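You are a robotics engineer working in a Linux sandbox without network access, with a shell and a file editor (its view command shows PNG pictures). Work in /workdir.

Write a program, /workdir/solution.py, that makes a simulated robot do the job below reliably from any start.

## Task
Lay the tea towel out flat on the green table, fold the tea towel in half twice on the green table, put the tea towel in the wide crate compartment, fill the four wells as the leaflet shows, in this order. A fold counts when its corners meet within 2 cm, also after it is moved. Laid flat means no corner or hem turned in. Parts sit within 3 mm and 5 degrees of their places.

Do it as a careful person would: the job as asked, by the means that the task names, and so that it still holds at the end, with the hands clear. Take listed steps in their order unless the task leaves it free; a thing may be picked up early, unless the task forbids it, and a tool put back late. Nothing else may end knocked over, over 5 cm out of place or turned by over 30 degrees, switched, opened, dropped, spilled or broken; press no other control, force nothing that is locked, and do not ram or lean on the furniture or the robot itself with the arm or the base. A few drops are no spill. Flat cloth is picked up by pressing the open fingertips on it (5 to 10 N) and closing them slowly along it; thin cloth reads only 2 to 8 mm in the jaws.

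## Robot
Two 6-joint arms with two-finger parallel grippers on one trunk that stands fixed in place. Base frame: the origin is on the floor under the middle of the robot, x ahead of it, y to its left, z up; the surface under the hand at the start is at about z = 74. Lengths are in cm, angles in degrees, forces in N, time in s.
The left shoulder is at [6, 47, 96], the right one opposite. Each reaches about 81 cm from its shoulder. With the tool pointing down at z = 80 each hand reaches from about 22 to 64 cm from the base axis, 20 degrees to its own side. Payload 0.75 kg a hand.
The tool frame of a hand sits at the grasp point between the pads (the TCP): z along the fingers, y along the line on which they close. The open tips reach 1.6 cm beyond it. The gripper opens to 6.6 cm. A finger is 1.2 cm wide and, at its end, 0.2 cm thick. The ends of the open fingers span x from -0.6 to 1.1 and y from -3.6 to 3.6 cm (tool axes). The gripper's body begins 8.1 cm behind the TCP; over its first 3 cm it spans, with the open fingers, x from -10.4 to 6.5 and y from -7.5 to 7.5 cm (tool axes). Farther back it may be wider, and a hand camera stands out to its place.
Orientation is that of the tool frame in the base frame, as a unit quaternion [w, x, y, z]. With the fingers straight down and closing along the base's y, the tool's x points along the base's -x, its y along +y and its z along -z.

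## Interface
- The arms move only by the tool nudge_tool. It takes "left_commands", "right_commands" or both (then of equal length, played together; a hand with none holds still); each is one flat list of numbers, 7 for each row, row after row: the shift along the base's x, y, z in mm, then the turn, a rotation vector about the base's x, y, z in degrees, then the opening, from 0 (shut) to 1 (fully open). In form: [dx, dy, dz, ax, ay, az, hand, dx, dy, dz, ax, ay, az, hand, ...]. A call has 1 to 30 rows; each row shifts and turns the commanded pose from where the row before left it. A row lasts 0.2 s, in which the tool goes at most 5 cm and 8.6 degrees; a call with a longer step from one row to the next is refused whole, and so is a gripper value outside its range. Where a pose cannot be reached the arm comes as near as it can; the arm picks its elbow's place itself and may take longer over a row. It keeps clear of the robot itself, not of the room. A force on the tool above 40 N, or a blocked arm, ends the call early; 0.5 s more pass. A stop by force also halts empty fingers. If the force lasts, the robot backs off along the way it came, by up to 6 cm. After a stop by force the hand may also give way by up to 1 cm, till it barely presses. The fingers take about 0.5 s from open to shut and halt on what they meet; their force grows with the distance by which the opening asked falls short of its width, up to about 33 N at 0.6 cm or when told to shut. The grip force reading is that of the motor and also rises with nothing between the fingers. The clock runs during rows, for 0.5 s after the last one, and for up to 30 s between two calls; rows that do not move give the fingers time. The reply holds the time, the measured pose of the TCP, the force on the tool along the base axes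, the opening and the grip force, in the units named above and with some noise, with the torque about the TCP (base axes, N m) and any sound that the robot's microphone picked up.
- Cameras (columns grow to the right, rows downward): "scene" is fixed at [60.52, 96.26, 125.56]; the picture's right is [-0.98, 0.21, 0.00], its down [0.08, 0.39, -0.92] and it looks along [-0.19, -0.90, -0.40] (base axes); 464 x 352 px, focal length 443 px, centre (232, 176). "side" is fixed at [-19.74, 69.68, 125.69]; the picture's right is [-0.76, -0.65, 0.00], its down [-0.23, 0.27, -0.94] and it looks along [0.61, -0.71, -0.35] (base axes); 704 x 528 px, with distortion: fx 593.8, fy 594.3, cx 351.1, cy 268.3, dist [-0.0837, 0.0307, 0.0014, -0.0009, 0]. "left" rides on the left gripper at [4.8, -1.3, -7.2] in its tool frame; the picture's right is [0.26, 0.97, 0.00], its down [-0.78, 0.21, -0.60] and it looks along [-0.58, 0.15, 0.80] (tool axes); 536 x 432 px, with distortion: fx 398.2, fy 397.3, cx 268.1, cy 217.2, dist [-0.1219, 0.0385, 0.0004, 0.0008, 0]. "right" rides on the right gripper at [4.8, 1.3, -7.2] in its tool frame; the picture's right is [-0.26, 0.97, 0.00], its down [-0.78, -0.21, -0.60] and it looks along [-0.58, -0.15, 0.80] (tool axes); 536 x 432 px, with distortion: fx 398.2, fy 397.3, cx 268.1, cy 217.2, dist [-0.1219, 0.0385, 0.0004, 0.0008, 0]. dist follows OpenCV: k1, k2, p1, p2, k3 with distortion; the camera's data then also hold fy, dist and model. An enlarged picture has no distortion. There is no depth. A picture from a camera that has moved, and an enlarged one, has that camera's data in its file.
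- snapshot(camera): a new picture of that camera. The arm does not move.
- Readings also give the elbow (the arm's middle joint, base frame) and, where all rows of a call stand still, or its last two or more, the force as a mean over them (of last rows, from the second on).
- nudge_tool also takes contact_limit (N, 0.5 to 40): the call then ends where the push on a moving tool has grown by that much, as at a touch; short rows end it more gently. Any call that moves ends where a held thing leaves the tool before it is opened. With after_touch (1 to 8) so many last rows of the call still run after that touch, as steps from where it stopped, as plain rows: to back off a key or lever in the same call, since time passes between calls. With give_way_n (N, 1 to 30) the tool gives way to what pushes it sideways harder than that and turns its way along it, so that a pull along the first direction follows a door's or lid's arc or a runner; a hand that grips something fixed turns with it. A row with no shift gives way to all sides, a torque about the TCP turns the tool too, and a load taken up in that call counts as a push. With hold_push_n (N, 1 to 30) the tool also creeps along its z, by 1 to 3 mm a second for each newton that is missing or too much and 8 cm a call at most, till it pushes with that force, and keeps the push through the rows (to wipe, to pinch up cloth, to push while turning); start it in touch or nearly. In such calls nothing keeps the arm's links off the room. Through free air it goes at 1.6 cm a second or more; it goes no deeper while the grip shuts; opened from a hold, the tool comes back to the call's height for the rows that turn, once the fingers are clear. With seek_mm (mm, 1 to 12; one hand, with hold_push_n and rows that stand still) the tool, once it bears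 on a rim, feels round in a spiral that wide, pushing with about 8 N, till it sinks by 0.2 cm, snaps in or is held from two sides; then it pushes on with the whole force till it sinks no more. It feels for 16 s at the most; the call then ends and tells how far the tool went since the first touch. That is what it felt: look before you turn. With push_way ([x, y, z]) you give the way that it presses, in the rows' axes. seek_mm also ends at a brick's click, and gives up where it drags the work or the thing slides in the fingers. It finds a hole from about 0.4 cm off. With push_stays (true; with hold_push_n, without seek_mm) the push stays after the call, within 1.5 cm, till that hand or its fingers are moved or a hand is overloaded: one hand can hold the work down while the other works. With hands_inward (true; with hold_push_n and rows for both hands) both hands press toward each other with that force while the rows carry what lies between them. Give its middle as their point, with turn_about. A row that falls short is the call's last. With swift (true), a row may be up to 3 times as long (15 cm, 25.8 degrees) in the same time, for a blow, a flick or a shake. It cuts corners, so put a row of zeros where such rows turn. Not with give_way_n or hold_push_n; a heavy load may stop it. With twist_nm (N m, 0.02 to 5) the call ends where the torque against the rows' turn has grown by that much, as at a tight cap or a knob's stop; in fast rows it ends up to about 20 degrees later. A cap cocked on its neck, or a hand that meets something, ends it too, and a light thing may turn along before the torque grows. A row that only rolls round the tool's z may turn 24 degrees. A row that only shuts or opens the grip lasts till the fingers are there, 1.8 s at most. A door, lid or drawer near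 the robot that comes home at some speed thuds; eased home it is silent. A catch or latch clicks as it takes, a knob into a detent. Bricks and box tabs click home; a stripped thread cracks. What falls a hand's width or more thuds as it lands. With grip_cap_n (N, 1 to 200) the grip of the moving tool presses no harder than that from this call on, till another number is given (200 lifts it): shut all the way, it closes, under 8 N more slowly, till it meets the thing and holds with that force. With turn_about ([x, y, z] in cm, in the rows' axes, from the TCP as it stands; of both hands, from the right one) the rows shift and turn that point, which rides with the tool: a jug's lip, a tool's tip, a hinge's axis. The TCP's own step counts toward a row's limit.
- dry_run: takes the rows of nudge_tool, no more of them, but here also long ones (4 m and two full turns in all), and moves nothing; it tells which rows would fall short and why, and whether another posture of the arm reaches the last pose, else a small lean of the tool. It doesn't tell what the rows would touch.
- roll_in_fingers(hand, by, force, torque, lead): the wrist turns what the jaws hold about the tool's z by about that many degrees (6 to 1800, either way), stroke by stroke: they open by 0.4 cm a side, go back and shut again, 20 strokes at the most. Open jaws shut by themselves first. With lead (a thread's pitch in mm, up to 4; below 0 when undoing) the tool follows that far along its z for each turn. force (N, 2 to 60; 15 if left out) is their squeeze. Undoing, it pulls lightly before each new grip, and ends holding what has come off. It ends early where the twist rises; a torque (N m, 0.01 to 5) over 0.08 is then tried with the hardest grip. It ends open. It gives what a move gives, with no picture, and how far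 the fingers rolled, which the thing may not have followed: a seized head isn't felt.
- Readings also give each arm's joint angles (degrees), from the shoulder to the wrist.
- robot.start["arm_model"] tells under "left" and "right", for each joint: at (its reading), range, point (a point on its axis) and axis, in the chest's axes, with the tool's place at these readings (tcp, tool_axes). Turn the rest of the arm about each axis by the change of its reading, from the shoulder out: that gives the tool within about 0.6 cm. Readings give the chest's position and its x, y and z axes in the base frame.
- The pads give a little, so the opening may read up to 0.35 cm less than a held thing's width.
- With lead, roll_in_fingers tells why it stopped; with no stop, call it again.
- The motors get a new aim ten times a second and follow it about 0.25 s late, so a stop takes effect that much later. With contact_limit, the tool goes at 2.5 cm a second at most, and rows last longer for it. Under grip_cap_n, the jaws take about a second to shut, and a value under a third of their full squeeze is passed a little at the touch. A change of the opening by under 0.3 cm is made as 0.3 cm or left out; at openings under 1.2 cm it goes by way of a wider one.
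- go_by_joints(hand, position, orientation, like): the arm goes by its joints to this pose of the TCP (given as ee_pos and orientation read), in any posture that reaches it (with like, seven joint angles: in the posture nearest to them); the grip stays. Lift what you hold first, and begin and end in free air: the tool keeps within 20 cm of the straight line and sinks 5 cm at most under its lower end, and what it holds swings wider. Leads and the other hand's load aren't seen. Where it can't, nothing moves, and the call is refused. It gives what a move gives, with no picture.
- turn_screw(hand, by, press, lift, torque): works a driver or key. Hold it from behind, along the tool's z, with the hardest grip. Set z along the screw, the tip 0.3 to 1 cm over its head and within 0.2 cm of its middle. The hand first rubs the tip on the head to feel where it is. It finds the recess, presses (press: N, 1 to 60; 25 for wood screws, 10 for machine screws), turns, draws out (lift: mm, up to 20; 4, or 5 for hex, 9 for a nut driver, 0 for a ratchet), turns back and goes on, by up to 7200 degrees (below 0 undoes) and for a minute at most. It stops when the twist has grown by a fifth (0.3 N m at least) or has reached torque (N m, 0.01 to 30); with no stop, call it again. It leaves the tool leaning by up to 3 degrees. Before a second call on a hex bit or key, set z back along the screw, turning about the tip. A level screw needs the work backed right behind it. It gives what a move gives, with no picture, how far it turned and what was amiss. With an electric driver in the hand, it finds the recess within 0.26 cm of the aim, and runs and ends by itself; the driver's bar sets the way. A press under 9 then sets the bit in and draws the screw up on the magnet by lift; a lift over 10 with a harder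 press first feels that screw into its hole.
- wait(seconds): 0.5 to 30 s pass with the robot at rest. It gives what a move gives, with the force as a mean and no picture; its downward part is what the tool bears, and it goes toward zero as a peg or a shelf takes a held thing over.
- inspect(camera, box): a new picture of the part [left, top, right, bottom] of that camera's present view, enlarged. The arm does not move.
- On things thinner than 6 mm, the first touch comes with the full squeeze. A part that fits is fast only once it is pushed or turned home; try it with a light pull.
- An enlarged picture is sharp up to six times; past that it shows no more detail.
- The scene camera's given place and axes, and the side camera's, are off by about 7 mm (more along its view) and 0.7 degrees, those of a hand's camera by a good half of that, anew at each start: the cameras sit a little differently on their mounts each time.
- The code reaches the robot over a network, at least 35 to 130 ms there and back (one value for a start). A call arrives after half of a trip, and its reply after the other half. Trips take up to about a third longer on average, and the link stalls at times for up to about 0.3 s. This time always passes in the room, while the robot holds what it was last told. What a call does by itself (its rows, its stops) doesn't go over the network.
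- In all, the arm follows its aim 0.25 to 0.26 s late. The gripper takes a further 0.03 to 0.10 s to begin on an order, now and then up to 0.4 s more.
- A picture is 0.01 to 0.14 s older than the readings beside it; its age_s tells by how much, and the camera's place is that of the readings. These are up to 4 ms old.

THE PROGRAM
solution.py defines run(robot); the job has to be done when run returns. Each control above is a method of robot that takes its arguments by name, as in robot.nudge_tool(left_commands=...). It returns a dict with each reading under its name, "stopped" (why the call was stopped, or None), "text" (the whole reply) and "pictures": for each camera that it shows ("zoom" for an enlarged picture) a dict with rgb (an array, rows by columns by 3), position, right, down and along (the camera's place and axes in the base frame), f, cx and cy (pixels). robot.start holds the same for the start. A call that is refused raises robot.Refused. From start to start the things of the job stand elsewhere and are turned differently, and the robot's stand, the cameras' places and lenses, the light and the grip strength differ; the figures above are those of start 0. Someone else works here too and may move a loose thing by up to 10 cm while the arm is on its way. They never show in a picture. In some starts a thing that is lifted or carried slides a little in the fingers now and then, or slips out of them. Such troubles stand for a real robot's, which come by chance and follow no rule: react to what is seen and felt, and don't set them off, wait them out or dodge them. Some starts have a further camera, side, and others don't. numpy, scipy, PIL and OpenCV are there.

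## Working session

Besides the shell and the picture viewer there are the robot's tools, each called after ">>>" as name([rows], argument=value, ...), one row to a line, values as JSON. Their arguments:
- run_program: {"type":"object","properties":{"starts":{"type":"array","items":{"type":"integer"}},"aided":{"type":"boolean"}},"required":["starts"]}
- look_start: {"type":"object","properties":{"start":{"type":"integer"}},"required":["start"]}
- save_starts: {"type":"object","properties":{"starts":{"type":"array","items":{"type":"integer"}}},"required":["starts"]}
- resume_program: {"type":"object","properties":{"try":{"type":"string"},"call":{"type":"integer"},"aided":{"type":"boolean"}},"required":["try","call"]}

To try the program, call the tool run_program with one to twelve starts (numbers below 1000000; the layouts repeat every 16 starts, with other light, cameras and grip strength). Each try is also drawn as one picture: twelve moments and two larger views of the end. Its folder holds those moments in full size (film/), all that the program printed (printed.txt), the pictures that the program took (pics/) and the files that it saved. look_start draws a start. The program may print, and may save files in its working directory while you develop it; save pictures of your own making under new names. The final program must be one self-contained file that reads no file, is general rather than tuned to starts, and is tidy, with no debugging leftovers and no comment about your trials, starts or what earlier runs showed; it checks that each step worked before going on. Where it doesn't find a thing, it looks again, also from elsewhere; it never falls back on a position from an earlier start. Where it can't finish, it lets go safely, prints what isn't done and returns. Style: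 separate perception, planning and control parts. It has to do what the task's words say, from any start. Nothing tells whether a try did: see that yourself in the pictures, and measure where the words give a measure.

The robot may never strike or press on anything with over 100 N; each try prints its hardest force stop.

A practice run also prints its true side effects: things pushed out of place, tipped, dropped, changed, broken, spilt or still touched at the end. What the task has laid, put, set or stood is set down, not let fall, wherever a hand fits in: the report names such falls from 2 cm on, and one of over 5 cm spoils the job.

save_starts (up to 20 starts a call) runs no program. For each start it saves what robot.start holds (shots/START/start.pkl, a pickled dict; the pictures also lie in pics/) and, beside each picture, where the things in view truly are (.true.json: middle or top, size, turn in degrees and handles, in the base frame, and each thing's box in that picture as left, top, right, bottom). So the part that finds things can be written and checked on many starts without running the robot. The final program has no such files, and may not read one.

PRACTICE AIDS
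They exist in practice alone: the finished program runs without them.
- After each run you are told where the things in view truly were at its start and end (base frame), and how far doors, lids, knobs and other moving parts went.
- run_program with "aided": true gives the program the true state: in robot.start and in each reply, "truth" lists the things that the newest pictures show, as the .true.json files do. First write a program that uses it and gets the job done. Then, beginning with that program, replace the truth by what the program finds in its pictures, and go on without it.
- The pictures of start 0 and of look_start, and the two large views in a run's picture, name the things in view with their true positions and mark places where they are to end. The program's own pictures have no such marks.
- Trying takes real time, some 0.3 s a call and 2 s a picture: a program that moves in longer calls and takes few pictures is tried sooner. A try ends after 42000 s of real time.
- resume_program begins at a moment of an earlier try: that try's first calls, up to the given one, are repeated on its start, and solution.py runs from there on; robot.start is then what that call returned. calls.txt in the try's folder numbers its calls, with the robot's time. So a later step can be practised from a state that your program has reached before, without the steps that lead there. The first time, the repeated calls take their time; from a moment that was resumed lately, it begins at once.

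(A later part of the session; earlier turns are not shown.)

```bash
cd /workdir; cat src/f_plan.py
```

```text
# ======================================================================================
# Planning
# ======================================================================================

CAMERA_PLACE = {"left": np.array([4.8, -1.3, -7.2]), "right": np.array([4.8, 1.3, -7.2])}
# The line of sight through the middle of the gap that the open fingers leave.
CAMERA_SIGHT = {"left": unit([-0.46, 0.15, 0.89]), "right": unit([-0.46, -0.15, 0.89])}
FINGERTIP = np.array([0.25, 0.0, TIP_REACH])
CRUISE_Z = 87.0
PITCHES = sorted(range(-33, 43, 3), key=abs)
# The width of cloth that is gathered into a ridge by a corner, and its crest's place along the long and the short hem.
RIDGE_WIDTH, CORNER_CREST, HELPER_CREST = 4.2, (2.3, 3.4), (2.3, 3.4)
CREASE_WIDTH, CREASE_SHIFT, CREASE_INSET = 5.2, 0.6, 2.6
SCOOP_DEPTH, SCOOP_STEP = 5.6, 0.4
HOME = {h: Pose(np.array([33.0, 38.0 * SIDE[h], 100.0]), tool_axes()) for h in HANDS}


def viewing_pose(hand, target, distance, R):
    return Pose(np.asarray(target, float) - R @ (CAMERA_SIGHT[hand] * distance + CAMERA_PLACE[hand]), R)


# Looks over the whole table from varied postures: x and y looked at, distance, yaw, pitch, roll.
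SURVEY = {
    "left": [(37, 36, 46, 0, -20, 0), (62, 34, 46, 15, 4, 0), (58, 14, 46, -20, 8, -14), (48, 38, 34, -95, -14, 10),
             (34, 12, 38, -50, -20, 6), (46, -2, 40, -25, -2, -16), (48, 0, 32, -60, 8, 0), (46, -4, 44, -95, -4, 18),
             (44, -36, 60, -75, 26, 8), (62, -26, 56, -50, 30, -10)],
    "right": [(38, -8, 44, 25, -14, 16), (46, -8, 32, 45, 10, 0), (48, -8, 42, 75, 0, -6), (44, -34, 30, 80, -6, -14),
              (44, -46, 36, 50, -14, 10), (46, -44, 44, 0, -10, 0), (46, -48, 40, -40, -4, -14), (44, -46, 28, 10, 0, -14),
              (66, -42, 44, 0, 26, 0), (62, -34, 46, 10, 16, 14)],
}


def survey_poses():
    return [{h: viewing_pose(h, (x, y, TABLE_Z + 2), distance, tool_axes(*angles))
             for h, (x, y, distance, *angles) in zip(HANDS, looks)} for looks in zip(*(SURVEY[h] for h in HANDS))]


def tip_pose(tip, R):
    return Pose(np.asarray(tip, float) - R @ FINGERTIP, R)


def tip_of(pose):
    return pose.p + pose.R @ FINGERTIP


def reaching(arm, tip, R, margin=3.0):
    """The fingertips at a point, the tool leaned from the axes R as little as reach demands."""
    axis = at_height(-across(unit((tip - arm.shoulder)[:2])), 0.0)
    for lean in range(0, 100, 2):
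        pose = tip_pose(tip, turn_matrix(axis * lean) @ R)
        if arm.inverse(pose, margin) is not None:
            return pose
    raise Failure(f"the {arm.hand} hand cannot reach {np.round(tip)}")


# ---- keeping clear

class Block:
    """An obstacle: a box on the table whose near face may lean back."""

    def __init__(self, centre, yaw, half, top, slope=0.0):
        u, v, foot = at_height(along(yaw), 0.0), at_height(along(yaw + 90), 0.0), at_height(centre, TABLE_Z)
        self.normals = np.array([u, v, -v, unit(UP * slope - u), UP])
        faces = [foot + u * half[0], foot + v * half[1], foot - v * half[1], foot - u * half[0], UP * top]
        self.offsets = (self.normals * faces).sum(1)

    def distance(self, points):
        beyond = points @ self.normals.T - self.offsets
        return norm(np.maximum(beyond, 0)) + np.minimum(beyond.max(-1), 0)


STAND = Block((0, 0), 0, (20, 100), 83.0)
# Balls that cover the gripper's body: x, y, z in the tool frame, and radius.
GRIPPER_BALLS = np.array([(0, 5.3, -10, 2.6), (0, -5.3, -10, 2.6), (0, 0, -11, 3.6), (-7.2, 0, -10.5, 3.3),
                          (-7.5, 0, -13.5, 3.3), (4.6, 0, -9, 2.6), (0, 0, -15.5, 4), (0, 0, -20, 4)])


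def arm_balls(arm, q, width):
    """Centres and radii of balls that cover a hand and its forearm."""
    tool, (elbow, wrist) = arm.forward(q), arm.links(q)[4:]
    fingers = [(0.25, side * (width / 2 + h / 4), TIP_REACH - h, 0.6 + h / 4) for side in (1, -1) for h in (0.7, 2, 4, 6.5)]
    local = np.vstack([fingers, GRIPPER_BALLS])
    forearm = wrist + np.outer([0.2, 0.4, 0.6, 0.8], elbow - wrist)
    return np.vstack([tool.p + local[:, :3] @ tool.R.T, forearm]), np.r_[local[:, 3], [3.6] * 4]


def gap_to_blocks(balls, blocks):
    return min((block.distance(balls[0]) - balls[1]).min() for block in blocks)


def gap_between(a, b):
    return (norm(a[0][:, None] - b[0]) - a[1][:, None] - b[1]).min()


def joint_tracks(routes):
    """Fine steps through each hand's list of joint angles, with the hands in step."""
    counts = 1 + np.max([abs(np.diff(route, axis=0)).max(1) for route in routes.values()], axis=0) // 3
    times = np.concatenate([[0]] + [i + np.arange(1, n + 1) / n for i, n in enumerate(counts)])
    return {h: np.array([np.interp(times, np.arange(len(route)), q) for q in np.transpose(route)]).T
            for h, route in routes.items()}


def plan_travel(arms, now, ends, blocks):
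    """Joint tracks, stage by stage, that take hands over the things and past each other."""
    def over(hand, q, z):
        pose = arms[hand].forward(q)
        if pose.p[2] >= z:
            return q
        return arms[hand].inverse(reaching(arms[hand], tip_of(raised(pose, z - pose.p[2])), pose.R, -2), -2)

    def gap(state, moving):
        balls = {h: arm_balls(arms[h], state[h], JAW_SPAN) for h in HANDS}
        return min([gap_between(*balls.values())]
                   + [gap_to_blocks(balls[h], blocks) for h in moving if balls[h][0][0, 2] > CRUISE_Z - 4])

    def expand(stages, z):
        state, tracks, least = dict(now), [], 9.0
        for stage in stages:
            routes = {h: [state[h], over(h, state[h], z), over(h, q, z), q] for h, q in stage.items()}
            tracks.append(joint_tracks(routes))
            for i in range(2, len(next(iter(tracks[-1].values()))), 2):
                state.update({h: track[i] for h, track in tracks[-1].items()})
                least = min(least, gap(state, stage))
            state.update(stage)
        return least, tracks

    home = {h: arms[h].inverse(HOME[h]) for h in HANDS}
    singly = [{h: q} for h, q in ends.items()]
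    aside = [{h: home[h]} for h in HANDS]
    orders = [[ends], singly, singly[::-1]] if len(ends) == 2 else [[ends], [dict(home, **ends)]]
    orders += [[step, ends] for step in aside] + [[home, ends], aside + singly, aside[::-1] + singly[::-1]]
    best = (-math.inf, None)
    for z, stages in itertools.product((CRUISE_Z, CRUISE_Z + 8), orders):
        best = max(best, expand(stages, z), key=lambda plan: round(plan[0], 1))
        if best[0] >= 1.0:
            break
    if best[0] < min(0.0, gap(now, HANDS)) - 1.0:
        raise Failure("there is no free way for the hands")
    return best[1]


def plan_look(arm, spot, distance, blocks, least_pitch=-24):
    """A clear pose from which a hand's camera looks at a spot as steeply as reach allows."""
    bearing = heading(spot[:2] - arm.shoulder[:2])
    for farther, pitch, swing in itertools.product(range(0, 31, 6), range(least_pitch, 49, 4), (0, -30, 30)):
        pose = viewing_pose(arm.hand, at_height(spot, TABLE_Z), distance + farther, tool_axes(bearing + swing, pitch))
        q = arm.inverse(pose, 2)
        if q is not None and pose.p[2] > CRUISE_Z - 2 and gap_to_blocks(arm_balls(arm, q, JAW_SPAN), blocks) > 2:
            return pose
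    raise Failure(f"the {arm.hand} hand cannot look at {np.round(spot)}")


def plan_looks(arms, spots, distance, blocks):
    """Viewing poses for one hand or both, slanted enough to keep them apart."""
    for least_pitch in range(-24, 25, 8):
        poses = {h: plan_look(arms[h], np.asarray(spot), distance, blocks, least_pitch) for h, spot in spots.items()}
        balls = [arm_balls(arms[h], arms[h].inverse(pose), JAW_SPAN) for h, pose in poses.items()]
        if len(balls) == 1 or gap_between(*balls) > 4:
            break
    return poses


# ---- sharing out the table

class Layout:
    """Where on the table the work is done."""

    def __init__(self, near_edge, left_edge, crate):
        self.near_edge, self.left_edge = near_edge, left_edge
        self.shift = max(0.0, near_edge - 23.5)
        crate_side = crate.p[1] + CRATE_SIZE[1] / 2
        self.hanging = np.array([44 + self.shift, max(-15.0, crate_side + 8.5)])
        self.towel_y = max(-3.0, crate_side + 31.5)
        self.lane_x = 38.0
        self.packet = np.array([42.0 + self.shift, -1.0])
        self.handovers = np.array([[32, 0], [30, -4], [36, 0]]) + [self.shift, 0]
        self.clearings = np.array([[44, 16], [42, 26], [46, 6]])

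    def room_from_towel(self, xy):
        """How far a place is from everything that the towel sweeps over."""
        x, y = xy[..., 0] - self.shift, xy[..., 1]
        return np.maximum(x - 67, np.minimum(x - 50, y - self.towel_y - 24.5))

    def parking_places(self, shoulder, taken):
        """Free places out of the towel's way, the handiest first."""
        grid = np.array(list(itertools.product(np.arange(50, 78, 0.5), np.arange(self.left_edge - 4.5, 10, -0.5))))
        grid = grid[(self.room_from_towel(grid) > 3.5) & np.all([norm(grid - xy[:2]) > 7.5 for xy in taken], axis=0)]
        return grid[np.argsort(norm(grid - shoulder[:2]))]


def block_of(solid, pose):
    """The obstacle that a thing is."""
    yaw = heading(max(pose.R.T[:2], key=lambda axis: norm(axis[:2])))
    extent = solid.points @ pose.R.T @ rot(2, yaw)
    slope = LEAFLET_SIZE[0] / 2 / LEAFLET_SIZE[2] if solid is LEAFLET else 0.0
    return Block(pose.p, yaw, extent[:, :2].max(0), pose.p[2] + extent[:, 2].max(), slope)


# ---- pinching, sliding and carrying cloth

class Pinch:
    """One fingertip stands on the cloth at a spot, the other a width out from it, and they shut.

    With sweep 0 they meet in the middle; with sweep 1 only the outer finger moves.  The inner
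    one stands a step higher, and the cloth is later to be turned by the angle goal.
    """

    def __init__(self, arm, spot, out, width, yaw, pitch, goal=0.0, sweep=0.0, step=0.0):
        self.arm, self.spot, self.out, self.width, self.yaw, self.pitch = arm, spot, out, width, yaw, pitch
        self.goal, self.sweep, self.step = goal, sweep, step
        self.turn, self.insets = 0.0, None

    def pose(self, width, z, shift=0.0):
        """The hand with the jaws that wide and the outer fingertip at the height z."""
        slope = self.step / max(width + 0.2, 1.5)
        R = turn_matrix(at_height(across(self.out), 0.0) * math.degrees(math.asin(slope))) @ tool_axes(self.yaw, self.pitch)
        middle = self.spot + shift + self.out * (self.width - self.sweep * (self.width - width)) / 2
        return tip_pose(at_height(middle, z + (width / 2 + 0.1) * slope + 0.6 * abs(R[2, 0])), R)

    def possible(self, blocks):
        joints = [self.arm.inverse(self.pose(w, TABLE_Z + z), 2) for w in (self.width, 0.4) for z in (0, 2.5)]
        return all(q is not None for q in joints) and gap_to_blocks(arm_balls(self.arm, joints[0], self.width), blocks) > 0.5

    @cached_property
    def balls(self):
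        """The room that the hand takes when it has lifted the cloth."""
        return arm_balls(self.arm, self.arm.inverse(self.pose(0.4, TABLE_Z + 2.5)), 0.4)

    def carried(self, tip, turn=None):
        """The hand with the pinched spot at a point, turned about the vertical since the pinch."""
        return reaching(self.arm, tip, tool_axes(self.yaw + (self.turn if turn is None else turn)))

    def undone_at(self, spot):
        """The pinch whose reverse opens this one out with the inner fingertip staying at a spot."""
        options = (Pinch(self.arm, spot, along(heading(self.out) + self.goal), self.width, self.yaw + self.goal, pitch,
                         sweep=1.0, step=self.step) for pitch in PITCHES)
        return cheapest(((abs(k.pitch), k) for k in options if k.possible([STAND])), "set the towel down")


def pinch_options(arm, spot, out, width, goal, blocks, **kind):
    """The ways to make a pinch, with their costs."""
    bearing = heading(spot - arm.shoulder[:2])
    for flip in (90, -90):
        yaw = bearing + wrap(heading(out) + flip - bearing)
        roll = max(abs(yaw - bearing), abs(yaw + goal - bearing))
        options = (Pinch(arm, spot, out, width, yaw, pitch, goal, **kind) for pitch in PITCHES)
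        for pinch in itertools.islice((k for k in options if k.possible(blocks)), 1):
            yield abs(pinch.pitch) + 0.1 * roll + 2 * max(0, roll - 135), pinch


def cheapest(options, what):
    options = list(options)
    if not options:
        raise Failure(f"there is no way to {what}")
    return min(options, key=lambda option: option[0])[1]


def ridge_pinches(arm, corner, crest, turn, bearing, blocks):
    """Pinches that raise a ridge beside a corner's long hem, with their costs.

    The cloth is later turned by about turn, so that this hem runs along the bearing.
    """
    hems, goal = np.array([corner.a, corner.b]), turn + wrap(bearing - heading(corner.a) - turn)
    for swing in (0, -12, 12, -24, 24):
        out = along(heading(-corner.b) + swing)
        for cost, pinch in pinch_options(arm, corner.p + crest @ hems - out * RIDGE_WIDTH / 2, out, RIDGE_WIDTH, goal, blocks):
            pinch.insets = hems @ (pinch.spot - corner.p)
            yield cost + abs(swing), pinch


def plan_hem_pinches(arms, hem, blocks):
    """Pinches on both corners of a hem that keep the hands apart, or None if they cannot reach them."""
    turn = (90 if hem.long else 180) - heading(hem.corners["left"].p - hem.corners["right"].p)
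    kinds = {"left": (CORNER_CREST, turn, -90), "right": (CORNER_CREST, turn, 90) if hem.long else (HELPER_CREST, turn, -90)}
    options = [ridge_pinches(arms[h], hem.corners[h], *kinds[h], blocks) for h in HANDS]
    pairs = [(a_cost + b_cost + 8 * max(0, 2 - gap), {"left": a, "right": b})
             for (a_cost, a), (b_cost, b) in itertools.product(*options) for gap in [gap_between(a.balls, b.balls)] if gap > 0]
    return cheapest(pairs, "pinch the towel's corners") if pairs else None


def plan_crease_pinch(arm, quad, blocks):
    """A pinch that raises the flat towel's middle line near one end."""
    crest = quad.ends[arm.hand] - quad.away * CREASE_SHIFT - quad.leftward * SIDE[arm.hand] * CREASE_INSET
    return cheapest(pinch_options(arm, crest - quad.away * CREASE_WIDTH / 2, quad.away, CREASE_WIDTH,
                                  wrap(90 - heading(quad.leftward)), blocks), "pinch the towel's middle")


def plan_packet_pinch(arm, quad, turn, blocks):
    """A pinch that scoops up all four layers at the folded towel's closed end."""
    spot = quad.ends["left"] - quad.leftward * SCOOP_DEPTH
    return cheapest(pinch_options(arm, spot, quad.leftward, 6.5, turn, blocks, sweep=1.0, step=SCOOP_STEP), "pinch the folded towel")


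class Sheet:
    """The towel held by both hands a span apart, the left one along a heading from the right and a drop lower."""

    def __init__(self, pinches, span, angle, drop=0.0):
        self.pinches, self.span, self.angle, self.drop = pinches, span, angle, drop

    def station(self, middle, span, angle, share):
        """Each hand's point and turn."""
        return {h: (middle + at_height(along(angle) * span / 2 * SIDE[h], -self.drop * share * (h == "left")),
                    k.turn + (k.goal - k.turn) * share) for h, k in self.pinches.items()}

    def at(self, x, y, height):
        return self.station(np.array([x, y, TABLE_Z + height]), self.span, self.angle, 1.0)

    def hoisted(self, tips, x, y, height):
        """Stations that lift the towel from where the fingertips are, and turn it on the way."""
        start, gap = (tips["left"] + tips["right"]) / 2, (tips["left"] - tips["right"])[:2]
        way, span = np.array([x, y, TABLE_Z + height]) - start, min(norm(gap), self.span)
        return [self.station(start + way * [t * t, t * t, min(1, 1.3 * t)], span + (self.span - span) * min(1, 1.6 * t),
                             heading(gap) + wrap(self.angle - heading(gap)) * t, t) for t in np.linspace(0.1, 1, 10)]


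def plan_pull(arms, towel, hem, near_edge):
    """By how much the towel has to slide for both hands to reach a hem's corners with ease."""
    reaches = {"left": 55 if hem.long else 57, "right": 54}
    nearest = min(0.0, near_edge + 4 - towel.points[:, 0].min())
    shifts = np.array(list(itertools.product(np.arange(nearest, 10), range(-25, 26))))
    beyond = np.max([norm(hem.corners[h].p + shifts - arms[h].shoulder[:2]) - reaches[h] for h in HANDS], axis=0)
    return shifts[np.argmin(norm(shifts) + 4 * np.maximum(beyond, 0))]


def leading_spot(towel, way):
    """The spot well inside the towel's outline from which it is best pulled along that way."""
    spots = towel.points - towel.outward * 3.6
    spots = spots[norm(spots[:, None] - towel.points).min(1) > 3.2]
    if len(spots) == 0:
        return towel.centre
    return spots[np.argmax((spots - towel.centre) @ way - abs((spots - towel.centre) @ across(way)))]


def plan_skid(arm, start, end, yaws, z):
    """Poses that take the fingertips along the table, turning from one yaw to the other."""
    count = 3 + int(max(norm(end - start) / 1.6, abs(yaws[1] - yaws[0]) / 5))
    for pitch in PITCHES:
        height = z + 0.6 * abs(math.sin(math.radians(pitch)))
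        poses = [tip_pose(at_height(xy, height), tool_axes(yaw, pitch))
                 for xy, yaw in zip(np.linspace(start, end, count), np.linspace(*yaws, count))]
        if all(arm.inverse(raised(pose, lift), 2) is not None for pose in poses for lift in (0, 3)):
            return poses
    raise Failure(f"the {arm.hand} hand cannot slide the towel")


def plan_towel_slide(arms, towel, pull):
    """The hand that slides the heaped towel by as much of the pull as it can, and its poses."""
    start = leading_spot(towel, unit(pull))
    for end in (start + pull * share for share in (1.0, 0.8, 0.6, 0.4)):
        for hand in sorted(HANDS, key=lambda h: norm(np.array([start, end]) - arms[h].shoulder[:2]).max()):
            yaw = heading((start + end) / 2 - arms[hand].shoulder[:2])
            with contextlib.suppress(Failure):
                return hand, plan_skid(arms[hand], start, end, (yaw, yaw), TABLE_Z + 0.6)
    raise Failure("the towel is out of reach")


class EndFold:
    """The poses of a hand that holds the strip's end by its faces and lays it on the other end."""

    def __init__(self, arm, end, way, depth):
        self.arm, self.end, self.way, self.depth = arm, end, way, depth

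    def at(self, beyond, height, roll):
        """The fingertips so far along the strip from where they are to lay its end down, rolled as reach allows."""
        tip = at_height(self.end + self.way * (self.depth + beyond), TABLE_Z + height)
        poses = [tip_pose(tip, tool_axes(heading(self.way) - 90, 0, roll - less)) for less in range(0, 40, 2)]
        return next((pose for pose in poses if self.arm.inverse(pose, 1) is not None), poses[0])


# ---- carrying items

def moved_by(pose, local):
    return Pose(pose.p + pose.R @ local.p, pose.R @ local.R)


def relative(pose, frame):
    return Pose((pose.p - frame.p) @ frame.R, frame.R.T @ pose.R)


def standing(pose):
    return pose.R[2, 2] > 0.9


Grip = namedtuple("Grip", "tool width")


def grips_on(item, pose, for_well):
    """Ways to hold an item, as the tool's pose in its axes; a well needs an upright hand on the broad faces."""
    yaws = range(0, 360, 15 if item.round else 180 if for_well else 90)
    leans = [0] if for_well else range(-60, 61, 6) if standing(pose) else range(-132, 133, 6)
    for R in itertools.starmap(tool_axes, itertools.product(yaws, leans)):
        width = item.size[0] if item.round else abs(R[:2, 1]) @ item.size[:2]
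        if abs(pose.R[2] @ R[:, 1]) < (0.6 if item.round else 0.2) and pose.R[2] @ R[:, 2] < -0.6:
            if standing(pose):
                tip = UP * (item.size[2] / 2 - item.hold - 1.2 * (not for_well))
            else:
                tip = R[:, 2] * 0.8 + pose.R[2] * max(0, TABLE_Z + 1.3 - pose.p[2])
            yield Grip(tip_pose(tip, R), width)


def jaw_width(grip):
    return min(JAW_SPAN, grip.width + 2.6)


def pose_cost(arm, pose, width, blocks):
    """How awkward a pose for taking or leaving an item is; infinite if it is not clear or out of reach."""
    joints = [arm.inverse(p, 2) for p in (pose, drawn_back(pose, 7))]
    if any(q is None for q in joints):
        return math.inf
    centres, radii = arm_balls(arm, joints[0], width)
    gap = gap_to_blocks((centres, radii), blocks)
    heights = centres[:, 2] - radii - TABLE_Z
    if gap < 0.2 or heights[:8].min() < 0 or heights[8:].min() < 1:
        return math.inf
    roll = abs(joints[0][5] + joints[0][3] * math.cos(math.radians(joints[0][4])))
    return math.degrees(math.acos(np.clip(-pose.R[2, 2], -1, 1))) + 0.08 * roll + 2 * max(0, roll - 140) + 8 * max(0, 2 - gap)


def item_gap(item, pose, blocks):
    return gap_to_blocks((pose.p + item.points @ pose.R.T, 0.0), blocks)


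def plan_carry(arm, item, grip, start, goal, blocks):
    """Tool poses that take an item, as low as is clear, from over its start to over its goal."""
    tools = [moved_by(pose, grip.tool) for pose in (start, goal)]
    bearings = [heading(tool.p - arm.shoulder) for tool in tools]
    turn = np.diff([b + wrap(heading(tool.R[:, 1]) - 90 - b) for b, tool in zip(bearings, tools)])[0]
    for lift in (2.5, 5.5, 9.5):
        z = max(start.p[2] + lift, TABLE_Z + item.size.max() / 2 + lift)
        ends = Pose(at_height(start.p, z), start.R), Pose(at_height(goal.p, z), rot(2, -turn) @ goal.R)
        shares = np.linspace(0, 1, 3 + int(norm(goal.p - start.p) / 4 + abs(turn) / 25))
        poses = [Pose(pose.p, rot(2, turn * t) @ pose.R) for t in shares for pose in [blend(*ends, t)]]
        joints = [arm.inverse(moved_by(pose, grip.tool), 0) for pose in poses]
        if all(q is not None and gap_to_blocks(arm_balls(arm, q, grip.width), blocks) > 1 and item_gap(item, pose, blocks) > 0.8
               for q, pose in zip(joints, poses)) and abs(np.diff(joints, axis=0)).max() < 90:
            return [moved_by(pose, grip.tool) for pose in poses]
    return None


def plan_move(arm, item, start, goals, blocks, for_well=False):
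    """The handiest grip and goal for moving an item, or None."""
    grips = grips_on(item, start, for_well)
    picks = [(pose_cost(arm, moved_by(start, grip.tool), jaw_width(grip), blocks) + 2 * grip.width, grip) for grip in grips]
    goals = [goal for goal in goals if for_well or item_gap(item, goal, blocks) > 1]
    best = (math.inf, None)
    for pick_cost, grip in sorted(picks, key=lambda pick: pick[0]):
        for goal in goals if pick_cost < best[0] else []:
            cost = pick_cost + pose_cost(arm, moved_by(goal, grip.tool), grip.width + 1.2, blocks)
            if cost < best[0] and plan_carry(arm, item, grip, start, goal, blocks):
                best = (cost, (grip, goal))
    return best[1]


def standing_at(item, xy):
    return [item.resting(xy, yaw) for yaw in range(0, 360, 15)]


def lying_at(item, xy, pose, shoulder):
    """Poses in which an item that lies like this one has its top toward a shoulder, ready to be stood up."""
    turn = heading(shoulder[:2] - xy) - heading(pose.R[:, 2])
    return [item.resting(xy, turn + swing, pose.R) for swing in (0, -30, 30)]


def plan_drag(arm, pose, toward, blocks):
    """Poses that draw an item, lying where it cannot be gripped, into the clear under the fingertips."""
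    yaw, angle = heading(pose.p - arm.shoulder), heading(toward - pose.p[:2])
    ways = [np.linspace(pose.p, pose.p + at_height(along(angle + swing), 0.0) * 8, 6) for swing in (0, 30, -30, 60, -60)]
    way = max(ways, key=lambda way: min(4.5, gap_to_blocks((way[2:], 0.0), blocks)))
    return plan_skid(arm, way[0, :2], way[-1, :2], (yaw, yaw), 2 * pose.p[2] - TABLE_Z)


def seated_in(item, crate):
    """The item's poses in its well."""
    centre = crate.p + crate.R @ at_height(item.well, (CRATE_SIZE[2] + item.size[2]) / 2 - WELL_DEPTH)
    return [Pose(centre, crate.R @ rot(2, yaw)) for yaw in (range(0, 360, 15) if item.round else (90, 270))]
```

```bash
cd /workdir; cat src/g_rig.py src/d_towel.py
```

```text
# ======================================================================================
# Control
# ======================================================================================

GRIP_FORCE = 15
CLOTH_Z = TABLE_Z + 0.2


class Rig:
    """Moves the hands to true poses, making up for joint errors, sag and friction."""

    ROW_TIME = 0.2

    def __init__(self, robot):
        self.robot = robot
        self.reading = robot.start
        self.arms = {h: Arm(h, robot.start) for h in HANDS}
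        self.blocks = [STAND]
        self.width = {h: JAW_SPAN for h in HANDS}
        self.push = {h: 0.0 for h in HANDS}
        self.goal, self.aim, self.drag, self.pivot = {}, {}, {}, {}
        for hand in HANDS:
            self.drag[hand] = np.zeros(6)
            self.resync(hand)

    # ---- readings

    def read_joints(self, hand):
        return np.array(self.reading[hand + "_joint angles"], float)[Arm.JOINTS]

    def joints(self, hand):
        q = self.read_joints(hand)
        return q + self.arms[hand].offset(q)

    def pose(self, hand):
        return self.arms[hand].forward(self.joints(hand))

    def opening(self, hand):
        return self.reading[hand + "_opening"]

    def force(self, hand):
        return np.array(self.reading[hand + "_force"], float)

    def look(self, hand):
        picture = self.robot.snapshot(camera=hand)["pictures"][hand]
        return View(picture, self.arms[hand], self.read_joints(hand), self.opening(hand))

    # ---- moving

    def aim_for(self, hand, q):
        """The pose to ask for so that the joints come to rest at the true angles q."""
        arm = self.arms[hand]
        return arm.forward(q - arm.offset(q) - arm.rest_error(q, self.drag[hand], self.push[hand]))

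    def resync(self, hand):
        """Take the motors' aim anew from where the hand rests."""
        self.goal[hand] = self.pivot[hand] = self.joints(hand)
        self.aim[hand] = self.aim_for(hand, self.goal[hand])

    def target(self, hand):
        """The true pose that the hand was last sent to."""
        return self.arms[hand].forward(self.goal[hand])

    def next_row(self, hand, q, width, push):
        """The row that takes the hand on to the joint angles q."""
        self.push[hand] = push
        moved = q - self.pivot[hand]
        self.drag[hand] = np.where(abs(moved) > 0.2, np.sign(moved), self.drag[hand])
        self.pivot[hand] = np.where(moved * self.drag[hand] > 0, q, self.pivot[hand])
        before, after = self.aim[hand], self.aim_for(hand, q)
        after = blend(before, after, 1 / max(1.0, pose_gap(before, after, 4.9, 8.4)))
        self.goal[hand], self.aim[hand], self.width[hand] = q, after, width
        return [*(after.p - before.p) * 10, *turn_vector(after.R @ before.R.T), min(1.0, width / JAW_SPAN)]

    def play(self, tracks, widths=None, pushes=None, **options):
        """Run rows of joint angles, jaw widths and downward pushes per hand; False if cut short."""
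        count = max(len(track) for track in tracks.values())
        for first in range(0, count, 30):
            commands = {}
            for hand, track in tracks.items():
                columns = track, (widths or {}).get(hand, [self.width[hand]]), (pushes or {}).get(hand, [0.0])
                rows = [self.next_row(hand, *(column[min(i, len(column) - 1)] for column in columns))
                        for i in range(first, min(first + 30, count))]
                commands[hand + "_commands"] = [float(x) for row in rows for x in row]
            self.reading = self.robot.nudge_tool(**commands, **options)
            if self.reading["stopped"] or "out of reach" in self.reading["text"]:
                for hand in tracks:
                    self.resync(hand)
                return False
        return True

    def track(self, hand, poses, counts, by_joints=False):
        """Joint angles row by row, from the hand's goal through the poses."""
        arm, track = self.arms[hand], []
        q, pose = self.goal[hand], self.target(hand)
        for goal, count in zip(poses, counts):
            end = arm.inverse(goal, -6)
            for share in np.arange(1, count + 1) / count:
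                if by_joints and end is not None:
                    track.append(q + (end - q) * share)
                else:
                    track.append(arm.inverse(blend(pose, goal, share), -6))
            if any(step is None for step in track) or (by_joints and abs(end - q).max() > 200):
                raise Failure(f"the {hand} hand cannot reach {np.round(goal.p)}")
            q, pose = end, goal
        return track

    def follow(self, fine, speed, widths=None, ease=True, calm=False, **options):
        """Run finely stepped joint tracks at speed cm/s; calm ones do not set hanging cloth swinging."""
        step, rows = min(speed * self.ROW_TIME, 3.6), 1e-6
        for hand, joints in fine.items():
            poses = [self.arms[hand].forward(q) for q in joints]
            gaps = [pose_gap(a, b, step, min(6.5, 2 + 2 * step)) for a, b in zip(poses, poses[1:])]
            rows = np.maximum(rows, np.maximum(gaps, abs(np.diff(joints, axis=0)).max(1) / 11))
        clock = np.r_[0, np.cumsum(rows)]
        times = np.linspace(0, clock[-1], math.ceil(clock[-1]) + 1)
        times = np.r_[times[1:-1], times[-1] - times[1] * np.array([0.35, 0.08] * (ease and not calm) + [0])]
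        times = np.pad(times, 3 * calm, constant_values=(0, times[-1]))
        window = np.ones(4) / 4 if calm else np.ones(1)
        tracks = {h: list(np.array([np.convolve(np.interp(times, clock, q), window, "valid") for q in joints.T]).T)
                  for h, joints in fine.items()}
        return self.play(tracks, {h: [w] for h, w in (widths or {}).items()}, **options)

    def move(self, paths, speed=15.0, by_joints=False, **options):
        """Move the hands together through their poses (one or a list per hand)."""
        paths = {h: [p] if isinstance(p, Pose) else list(p) for h, p in paths.items()}
        counts = np.max([[1 + int(pose_gap(a, b, 1.5, 4)) for a, b in zip([self.target(h)] + poses, poses)]
                         for h, poses in paths.items()], axis=0)
        fine = {h: np.array([self.goal[h]] + self.track(h, poses, counts, by_joints)) for h, poses in paths.items()}
        return self.follow(fine, speed, **options)

    def travel(self, goals, widths=None, speed=20.0, ease=True):
        """Take hands to poses by a free way; a hand that is in the way goes home."""
        ends = {h: self.arms[h].inverse(pose, -2) for h, pose in goals.items()}
        if any(q is None for q in ends.values()):
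            raise Failure("a hand cannot reach its goal")
        stages = plan_travel(self.arms, self.goal, ends, self.blocks)
        for stage in stages:
            last = stage is stages[-1]
            if not self.follow(stage, speed, widths, ease and last) and not last:
                raise Failure("a hand was stopped on its way")

    def settle(self, hands, tolerance=0.15, tries=3):
        """Correct what the hands, in free air, are still off their goals."""
        for _ in range(tries):
            goals = {h: self.goal[h] for h in hands if norm(self.pose(h).p - self.target(h).p) > tolerance}
            if not goals:
                return
            for hand in goals:
                self.resync(hand)
            self.play({h: [q, q] for h, q in goals.items()})

    def jaws(self, widths, rows=2, goals=None, **options):
        """Open or shut the jaws evenly over so many rows, while the hands go on to goals."""
        goals = {h: (goals or {}).get(h, raised(self.target(h), 0.02)) for h in widths}
        tracks = {h: self.track(h, [goals[h]], [rows + 1]) for h in widths}
        ramps = {h: np.linspace(self.width[h], w, rows + 1)[1:] for h, w in widths.items()}
        return self.play(tracks, ramps, **options)

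    def tips(self):
        return {h: tip_of(self.target(h)) for h in HANDS}

    # ---- cloth

    def press(self, poses, push, starts=None):
        """Set the fingertips down with a push; returns how far above their poses they stop."""
        self.move(starts or {h: raised(pose, 1.2) for h, pose in poses.items()}, 8)
        self.settle(poses, 0.2, 2)
        self.play({h: self.track(h, [pose, pose], [3, 3]) for h, pose in poses.items()}, None,
                  {h: [0, 0, 0, push / 2, push] for h in poses})
        return {h: float(np.clip(self.pose(h).p[2] - pose.p[2], -0.5, 0.8)) for h, pose in poses.items()}

    def wipe(self, paths, push, widths=None, **options):
        """Take the pressed fingertips through poses, one a row."""
        self.play({h: self.track(h, poses, [1] * len(poses)) for h, poses in paths.items()}, widths,
                  {h: [push] for h in paths}, **options)

    def pinch(self, pinches, push=10.0, rows=6):
        """Press the fingertips down, shut them along the table and lift them a little; a miss is tried once more."""
        z = CLOTH_Z
        self.travel({h: k.pose(k.width, z + 4) for h, k in pinches.items()}, {h: k.width for h, k in pinches.items()}, ease=False)
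        for force in (push, push + 5):
            level = self.press({h: k.pose(k.width, z) for h, k in pinches.items()}, force)
            widths = {h: [k.width, *np.linspace(k.width, 0, rows + 1), 0, 0] for h, k in pinches.items()}
            self.wipe({h: [k.pose(max(0.4, w), z + level[h]) for w in widths[h][:-1]] for h, k in pinches.items()},
                      force, {h: steps[1:] for h, steps in widths.items()}, grip_cap_n=200)
            self.move({h: k.pose(0.4, z + 2.5) for h, k in pinches.items()}, 7, ease=False)
            pinches = {h: k for h, k in pinches.items() if not self.holds([h])}
            if not pinches:
                return
            self.jaws({h: k.width for h, k in pinches.items()}, 2, {h: k.pose(k.width, z + 4) for h, k in pinches.items()})
        raise Failure("a pinch missed the towel")

    def unpinch(self, pinches, draws, push=7.0, rows=6):
        """Set pinched ridges down, open them out along the table, and draw the cloth taut."""
        z, shares = CLOTH_Z, np.linspace(0, 1, rows + 1)[1:]
        level = self.press({h: k.pose(0.4, z) for h, k in pinches.items()}, push,
                           {h: k.pose(0.4, z + 1.6, k.out) for h, k in pinches.items()})
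        widths = {h: 0.4 + (k.width - 0.4) * shares for h, k in pinches.items()}
        self.wipe({h: [k.pose(w, z + level[h]) for w in [0.4, *widths[h]]]
                   + [k.pose(k.width, z + level[h], draws[h] * t) for t in (0, 0.25, 0.5, 0.75, 1, 1)]
                   for h, k in pinches.items()}, push, widths)
        self.move({h: k.pose(k.width, z + 3.5, draws[h]) for h, k in pinches.items()}, 8, ease=False)

    def iron(self, poses, push=7.0):
        """Press creases flat under the nearly shut fingertips."""
        self.move({h: raised(pose, 3.5) for h, pose in poses.items()}, 10, widths={h: 1.3 for h in poses}, ease=False)
        self.play({h: self.track(h, [pose, pose, raised(pose, 3.5)], [5, 3, 3]) for h, pose in poses.items()}, None,
                  {h: [0] * 5 + [push] * 3 + [0] for h in poses})

    def holds(self, hands, thickness=0.08):
        return all(self.opening(h) >= thickness for h in hands)

    def carry(self, pinches, stations, speed=None, **options):
        """Take pinched cloth through stations (a point and a turn per hand); one a row if no speed is given."""
        paths = {h: [k.carried(*station[h]) for station in stations] for h, k in pinches.items()}
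        for hand, pinch in pinches.items():
            pinch.turn = stations[-1][hand][1]
        for _ in range(3):
            if speed:
                done = self.move(paths, speed, by_joints=True, **options)
            else:
                done = self.play({h: self.track(h, poses, [1] * len(poses), True) for h, poses in paths.items()})
            if "force" in (self.reading["stopped"] or "") or not self.holds(pinches):
                raise Failure("the towel was lost or caught on its way")
            if done:
                return
            passed = np.argmin(sum(norm([pose.p for pose in poses] - self.target(h).p) for h, poses in paths.items()))
            paths = {h: poses[min(passed + 1, len(poses) - 1):] for h, poses in paths.items()}

    def let_go(self, pinches, width=3.5, rise=5.0):
        """Open the outer fingers only, and rise."""
        outs = {h: at_height(along(heading(k.out) + k.turn), 0.0) for h, k in pinches.items()}
        tips = {h: self.tips()[h] + outs[h] * (width / 2 - 0.2) for h in pinches}
        self.jaws({h: width for h in pinches}, 4, {h: k.carried(tips[h]) for h, k in pinches.items()})
        self.move({h: k.carried(tips[h] + UP * rise) for h, k in pinches.items()}, 10, ease=False)

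    def skid(self, hand, poses, width, push, hover=2.5):
        """Slide cloth over the table under the open fingertips."""
        self.travel(dict(HOME, **{hand: raised(poses[0], hover)}), {hand: width}, ease=False)
        level = self.press({hand: poses[0]}, push)[hand]
        self.wipe({hand: [raised(pose, level) for pose in poses[1:] + poses[-1:]]}, push)
        self.resync(hand)
        self.move({hand: raised(self.target(hand), hover + 0.5)}, 8, ease=False)

    def set_down_cloth(self):
        """Lower whatever cloth the hands hold, and open them."""
        tips = {h: tip for h, tip in self.tips().items() if self.width[h] < 0.1}
        if tips:
            clear = min(block.distance(at_height(tip, TABLE_Z + 3)) for block in self.blocks for tip in tips.values()) > 8
            drop = max(0, min(tip[2] for tip in tips.values()) - TABLE_Z - (5 if clear else 12))
            self.move({h: reaching(self.arms[h], tip - UP * drop, self.target(h).R, -2) for h, tip in tips.items()},
                      12, by_joints=True)
            self.jaws({h: JAW_SPAN for h in tips})

    # ---- items

    def back_off(self, hand, way):
        """Draw the hand back along its fingers, if they are down among the things."""
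        if tip_of(self.target(hand))[2] < CRUISE_Z - 3:
            self.move({hand: drawn_back(self.target(hand), way)}, 12, ease=False)

    def grip(self, hand, width):
        """Shut the jaws gently; True if they hold something about that wide."""
        self.jaws({hand: 0.0}, 2, grip_cap_n=GRIP_FORCE)
        self.play({hand: [self.goal[hand]] * 2})
        return abs(self.opening(hand) + 0.15 - width) < 0.5


# ======================================================================================
# Perception: the towel
# ======================================================================================

TOWEL_LENGTH, TOWEL_WIDTH = 45.2, 31.2
# A corner's place and the directions of its two hems; where they are told apart, a is the long one.
Corner = namedtuple("Corner", "p a b")
# A hem's corners by the hand that takes them, its length, whether it is a long one, and the sign
# of x on the side where the cloth lies once the hem is turned across the robot.
Hem = namedtuple("Hem", "corners length long side")


def square_corner(p, a, inside):
    return Corner(p, a, across(a) * np.sign(across(a) @ inside))


def other_way(corner):
    return Corner(corner.p, corner.b, corner.a)


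class Quad:
    """Four corners: near right, far right, far left and near left."""

    def __init__(self, corners):
        self.corners = np.array(corners)
        self.centre = self.corners.mean(0)
        self.ends = {"right": self.corners[:2].mean(0), "left": self.corners[2:].mean(0)}
        self.leftward = unit(self.ends["left"] - self.ends["right"])
        self.away = -across(self.leftward)
        sides = norm(np.roll(self.corners, -1, 0) - self.corners)
        self.widths, self.lengths = sides[::2], sides[1::2]

    def misfit(self, length, width):
        return max(abs(self.lengths - length).max(), abs(self.widths - width).max())


class Towel:
    """The outline of the cloth on the table, counter-clockwise in even steps."""

    STEP = 0.25

    def __init__(self, views, low, high, blocks, leftward):
        self.leftward = leftward
        top = TopView(views, low, high, 0.15)
        red = top.count("red") > 0
        cloth = (top.count("cloth") > 0) & ~top.bare & top.outside(blocks, 0.3)
        cloth = ndimage.binary_fill_holes(shrunk(grown(top.patch(cloth, red), 3), 3))
        self.area, self.centre = cloth.sum() * top.cell ** 2, top.xy[cloth].mean(0)
        if (red & cloth).sum() * top.cell ** 2 < 6:
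            raise Failure("the towel is not in sight")
        cells = max(cv2.findContours(cloth.astype(np.uint8), cv2.RETR_EXTERNAL, cv2.CHAIN_APPROX_NONE)[0], key=len)
        ring = ndimage.gaussian_filter1d(top.xy[cells[:, 0, 1], cells[:, 0, 0]], 1.5, axis=0, mode="wrap")
        way = np.r_[0, np.cumsum(norm(np.diff(ring, axis=0)))]
        self.points = np.array([np.interp(np.arange(0, way[-1], self.STEP), way, part) for part in ring.T]).T
        self.outward = -across(unit(self.ahead(0.75) - self.ahead(-0.75)))
        self.seen = top.at(top.bare, self.points + self.outward * 0.7)
        self.cut = (np.minimum(self.points - low, high - self.points) < 1.2).any(1)
        self.striped = np.array([top.at(red, self.points - self.outward * depth) for depth in (0.8, 1.3, 1.8, 2.3)])

    def ahead(self, way):
        return np.roll(self.points, -round(way / self.STEP), axis=0)

    def unseen(self):
        """The middle of the longest stretch of the outline that no view shows, or None."""
        labels, count = ndimage.label(~self.seen & ~self.cut)
        longest = max((self.points[labels == k + 1] for k in range(count)), key=len, default=[])
        return longest.mean(0) if len(longest) * self.STEP > 3 else None

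    def edge(self, p, way, inward, reach):
        """The straight edge that runs from near p along that way: a point on it, and its direction."""
        for band in (3.0, 1.0):
            local = (self.points - p) @ np.array([way, inward]).T
            on = self.seen & (local[:, 0] > 1) & (local[:, 0] < reach) & (abs(local[:, 1]) < band)
            on &= self.outward @ inward < -0.8
            if on.sum() * self.STEP > 2.5:
                fit = cv2.fitLine(self.points[on].astype(np.float32), cv2.DIST_L1, 0, 0.01, 0.01).ravel().astype(float)
                way = fit[:2] * np.sign(fit[:2] @ way)
                p, inward = fit[2:] + way * ((p - fit[2:]) @ way), square_corner(p, way, inward).b
        return p, way

    def corner_near(self, guess, reach=11.0):
        """Where the edges meet that run roughly like a guessed corner's."""
        (p, a), (q, b) = self.edge(guess.p, guess.a, guess.b, reach), self.edge(guess.p, guess.b, guess.a, reach)
        if abs(a @ b) > 0.7:
            return guess
        return Corner(p + a * ((q - p) @ across(b)) / (a @ across(b)), a, b)

    def outermost(self, angle):
        """The corner that sticks out farthest along a heading."""
        p = self.points[self.seen][np.argmax(self.points[self.seen] @ along(angle))]
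        corner = self.corner_near(Corner(p, along(angle + 135), along(angle - 135)))
        return corner if norm(corner.p - p) < 1.5 else corner._replace(p=p)

    @cached_property
    def quad(self):
        box = cv2.boxPoints(cv2.minAreaRect(self.points.astype(np.float32))).astype(float)
        box = np.array(sorted(box, key=lambda p: heading(p - box.mean(0))))
        box = max((np.roll(box, k, 0) for k in range(4)), key=lambda b: unit(b[3] - b[0]) @ self.leftward)
        return Quad([self.corner_near(Corner(p, unit(box[(i + 1) % 4] - p), unit(box[i - 1] - p))).p
                     for i, p in enumerate(box)])

    def raggedness(self):
        """How far the outline strays from its four sides, or falls short of their corners."""
        ring = self.quad.corners.astype(np.float32)
        strays = max(abs(cv2.pointPolygonTest(ring, tuple(p), True)) for p in self.points[self.seen])
        return max(strays, norm(self.points[:, None] - ring).min(0).max())

    def measures(self, length, width, tolerance):
        """Whether the cloth lies as a rectangle of that size."""
        return self.quad.misfit(length, width) < tolerance and self.raggedness() < tolerance

    def corner_at(self, i, way):
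        """The corner at a point of the outline, to be held by the hem that runs that way round."""
        a, b = (unit(self.ahead(side * 4.0)[i] - self.points[i]) for side in (way, -way))
        return Corner(self.points[i], *(along(heading(a + b) - 45 * side) for side in (way, -way)))

    def hems(self):
        """Stretches between two corners that look like a whole hem, each with its likeness.

        The stripes end on the short hems and run alongside the long ones.
        """
        before, after = unit(self.points - self.ahead(-2.5)), unit(self.ahead(2.5) - self.points)
        bend = np.degrees(np.arctan2((across(before) * after).sum(1), (before * after).sum(1))) * self.seen
        tips = np.flatnonzero((bend == ndimage.maximum_filter1d(bend, 17, mode="wrap")) & (bend > 35))
        bordered = self.striped.any(0)
        for i, j in itertools.permutations(tips, 2):
            stretch = np.arange(i - 16, j + 16 + len(bend) * (j < i)) % len(bend)
            length, middle, beyond = (len(stretch) - 32) * self.STEP, stretch[28:-28], np.r_[stretch[:12], stretch[-12:]]
            if not 20 < length < 50:
                continue
            long = length > 37.5
            likeness = (min(bend[i], 90) + min(bend[j], 90) - max(0, abs(bend[middle]).max() - 30) / 2) / 45
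            likeness -= abs(length - (TOWEL_LENGTH if long else TOWEL_WIDTH)) / 3
            if long:
                likeness += 8 * bordered[middle].mean() * (norm(self.points[i] - self.points[j]) / length) ** 2
            else:
                labels, count = ndimage.label(self.striped[0, middle])
                stripe_ends = sum(0.4 < (labels == k + 1).sum() * self.STEP < 2.4 for k in range(count))
                likeness += min(stripe_ends, 4) * 0.75 + 3 * bordered[beyond].mean()
            first, second = self.corner_at(i, 1), self.corner_at(j, -1)
            if long and first.p[1] > second.p[1]:
                yield likeness, Hem({"left": first, "right": second}, length, long, 1)
            elif long:
                yield likeness, Hem({"left": second, "right": first}, length, long, -1)
            elif unit(second.p - first.p)[1] > 0.15:
                yield likeness, Hem({"left": other_way(second), "right": other_way(first)}, length, long, 1)
```

```bash
cd /workdir; cat src/a_base.py | sed -n 1,184p
```

```text
"""Flatten and fold a tea towel, lay it in the gift crate and fill the crate's four wells.

Lengths are in cm and angles in degrees, in the robot's base frame.  The file has five
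parts: geometry, perception, planning, control, and the steps of the job.
"""
import contextlib
import itertools
import math
from collections import namedtuple
from functools import cached_property, partial

import cv2
import numpy as np
from scipy import ndimage
from scipy.optimize import least_squares
from scipy.spatial.transform import Rotation

HANDS = ("left", "right")
SIDE = {"left": 1, "right": -1}
TABLE_Z = 74.0
JAW_SPAN = 6.6
TIP_REACH = 1.6


class Failure(Exception):
    """A step cannot be done."""


# ======================================================================================
# Geometry
# ======================================================================================

Pose = namedtuple("Pose", "p R")
UP = np.array([0.0, 0.0, 1.0])
TOOL_DOWN = np.diag([-1.0, 1.0, -1.0])


def unit(v):
    v = np.asarray(v, float)
    return v / (np.linalg.norm(v, axis=-1, keepdims=True) + 1e-12)


def norm(v):
    return np.linalg.norm(v, axis=-1)


def rot(axis, angle):
    """The turn about axis 0, 1 or 2."""
    c, s = math.cos(math.radians(angle)), math.sin(math.radians(angle))
    i, j = (axis + 1) % 3, (axis + 2) % 3
    R = np.eye(3)
    R[i, i], R[i, j], R[j, i], R[j, j] = c, -s, s, c
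    return R


def turn_matrix(vector):
    return cv2.Rodrigues(np.radians(np.asarray(vector, float)))[0]


def turn_vector(R):
    return np.degrees(Rotation.from_matrix(R).as_rotvec())


def tool_axes(yaw=0.0, pitch=0.0, roll=0.0):
    """Fingers down and the camera facing along yaw; pitch leans the fingers that way."""
    return rot(2, yaw) @ rot(1, -pitch) @ rot(0, roll) @ TOOL_DOWN


def heading(v):
    return math.degrees(math.atan2(v[1], v[0]))


def along(angle):
    return np.array([math.cos(math.radians(angle)), math.sin(math.radians(angle))])


def across(v):
    return np.stack([-v[..., 1], v[..., 0]], -1)


def wrap(angle, period=360.0):
    return (angle + period / 2) % period - period / 2


def at_height(xy, z):
    xy = np.asarray(xy, float)[..., :2]
    return np.concatenate([xy, np.broadcast_to(z, xy.shape[:-1])[..., None]], -1)


def blend(a, b, share):
    return Pose(a.p + (b.p - a.p) * share, turn_matrix(turn_vector(b.R @ a.R.T) * share) @ a.R)


def pose_gap(a, b, length, angle):
    """How many steps of that length and angle lie between two poses."""
    return max(norm(b.p - a.p) / length, norm(turn_vector(b.R @ a.R.T)) / angle)


def raised(pose, height):
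    return Pose(pose.p + UP * height, pose.R)


def drawn_back(pose, way):
    return Pose(pose.p - pose.R[:, 2] * way, pose.R)


class Arm:
    """One arm's kinematics, and how its true posture differs from the motors' readings."""

    JOINTS = [0, 1, 3, 4, 5, 6]
    FLANGE_TO_TOOL = np.array([[0.0, 0.0, 1.0], [0.0, 1.0, 0.0], [-1.0, 0.0, 0.0]])
    UPPER, ELBOW_CRANK, FOREARM, HAND = 30.594, 11.31, 30.0, 19.97
    FRICTION = np.array([0.30, 0.25, 0.28, 0.14, 0.08, 0.30])
    SOFTNESS = np.array([0.0, 0.18, 0.17, 1.1, 0.9, 0.0])
    # Joint offsets, the camera's turn and shift on its mount, and three joints' scale errors.
    ERROR_SPREAD = np.array([1.0, 1.0, 1.0, 2.5, 2.5, 2.5] + [0.35] * 3 + [0.3] * 3 + [0.25] * 3)

    def __init__(self, hand, start):
        model = start["arm_model"][hand]
        self.hand = hand
        self.shoulder = np.add(model["point"][1], np.round(start["chest position"], 1))
        self.sign = np.array([-1.0, 1, 1, -1, 1, -1]) if hand == "left" else np.ones(6)
        self.low, self.high = np.array(model["range"], float)[self.JOINTS].T
        self.errors = np.zeros(len(self.ERROR_SPREAD))

    def links(self, q):
        """The axes of waist, forearm, wrist and flange, and the places of elbow and wrist."""
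        q = q * self.sign
        waist = rot(2, q[0])
        elbow = self.shoulder + waist @ rot(1, q[1] + self.ELBOW_CRANK)[:, 2] * self.UPPER
        forearm = waist @ rot(1, q[1] + q[2] - 90)
        wrist = forearm @ rot(0, q[3])
        flange = wrist @ rot(1, q[4]) @ rot(0, q[5])
        return waist, forearm, wrist, flange, elbow, elbow + forearm[:, 0] * self.FOREARM

    def forward(self, q):
        flange, _, wrist = self.links(q)[3:]
        return Pose(wrist + flange[:, 0] * self.HAND, flange @ self.FLANGE_TO_TOOL)

    def inverse(self, pose, margin=0.0):
        """The elbow-up joint angles for a pose, or None if they lack this much room."""
        w = pose.p - pose.R[:, 2] * self.HAND - self.shoulder
        d = norm(w)
        if not 12.0 < d < self.UPPER + self.FOREARM - 0.02:
            return None
        lift = math.acos((self.UPPER ** 2 + d * d - self.FOREARM ** 2) / (2 * self.UPPER * d))
        bend = math.acos((self.UPPER ** 2 + self.FOREARM ** 2 - d * d) / (2 * self.UPPER * self.FOREARM))
        q1 = heading(w)
        q2 = math.degrees(math.atan2(math.hypot(w[0], w[1]), w[2]) - lift) - self.ELBOW_CRANK
        q3 = 180 - math.degrees(bend) + self.ELBOW_CRANK
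        N = (rot(2, q1) @ rot(1, q2 + q3 - 90)).T @ pose.R @ self.FLANGE_TO_TOOL.T
        wrist = np.degrees([math.atan2(N[1, 0], -N[2, 0]), math.acos(np.clip(N[0, 0], -1, 1)),
                            math.atan2(N[0, 1], N[0, 2])])
        q = np.r_[q1, q2, q3, wrist] * self.sign
        return q if self.room(q) >= margin else None

    def room(self, q):
        """How far the joints are from their ends, a straight elbow and a straight wrist."""
        return min((q - self.low).min(), (self.high - q).min(),
                   (q[2] - self.ELBOW_CRANK - 18) / 2, q[4] - 8)

    def offset(self, q, errors=None):
        """True joint angles less their readings."""
        errors = self.errors if errors is None else errors
        scale = np.zeros(6)
        scale[[1, 2, 4]] = errors[12:15] * np.radians(q[[1, 2, 4]] - [20, 80, 80])
        return errors[:6] + scale

    def rest_error(self, q, direction, push=0.0):
        """How far each joint stops from its aim after moving in the given direction."""
        sag = self.sag(q, push)
        return sag - direction * (self.FRICTION + 0.35 * abs(sag))

    def sag(self, q, push=0.0):
        """How far each joint bends from its aim, with the fingertips pushing down by so many N."""
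        waist, forearm, wrist, flange, elbow, centre = self.links(q)
        masses = [((self.shoulder + elbow) / 2, 0.8), ((elbow + centre) / 2, 0.75),
                  (centre + flange[:, 0] * 8 + flange[:, 2] * 1.5, 0.7),
                  (centre + flange[:, 0] * (self.HAND + TIP_REACH), -push / 9.81)]
        axes = [(self.shoulder, waist[:, 1], 0), (elbow, waist[:, 1], 1),
                (centre, forearm[:, 0], 2), (centre, wrist[:, 1], 2)]
        moments = [sum(kg * 0.0981 * ((c[0] - o[0]) * a[1] - (c[1] - o[1]) * a[0]) for c, kg in masses[i:])
                   for o, a, i in axes]
        return np.r_[0.0, moments, 0.0] * self.sign * self.SOFTNESS
```

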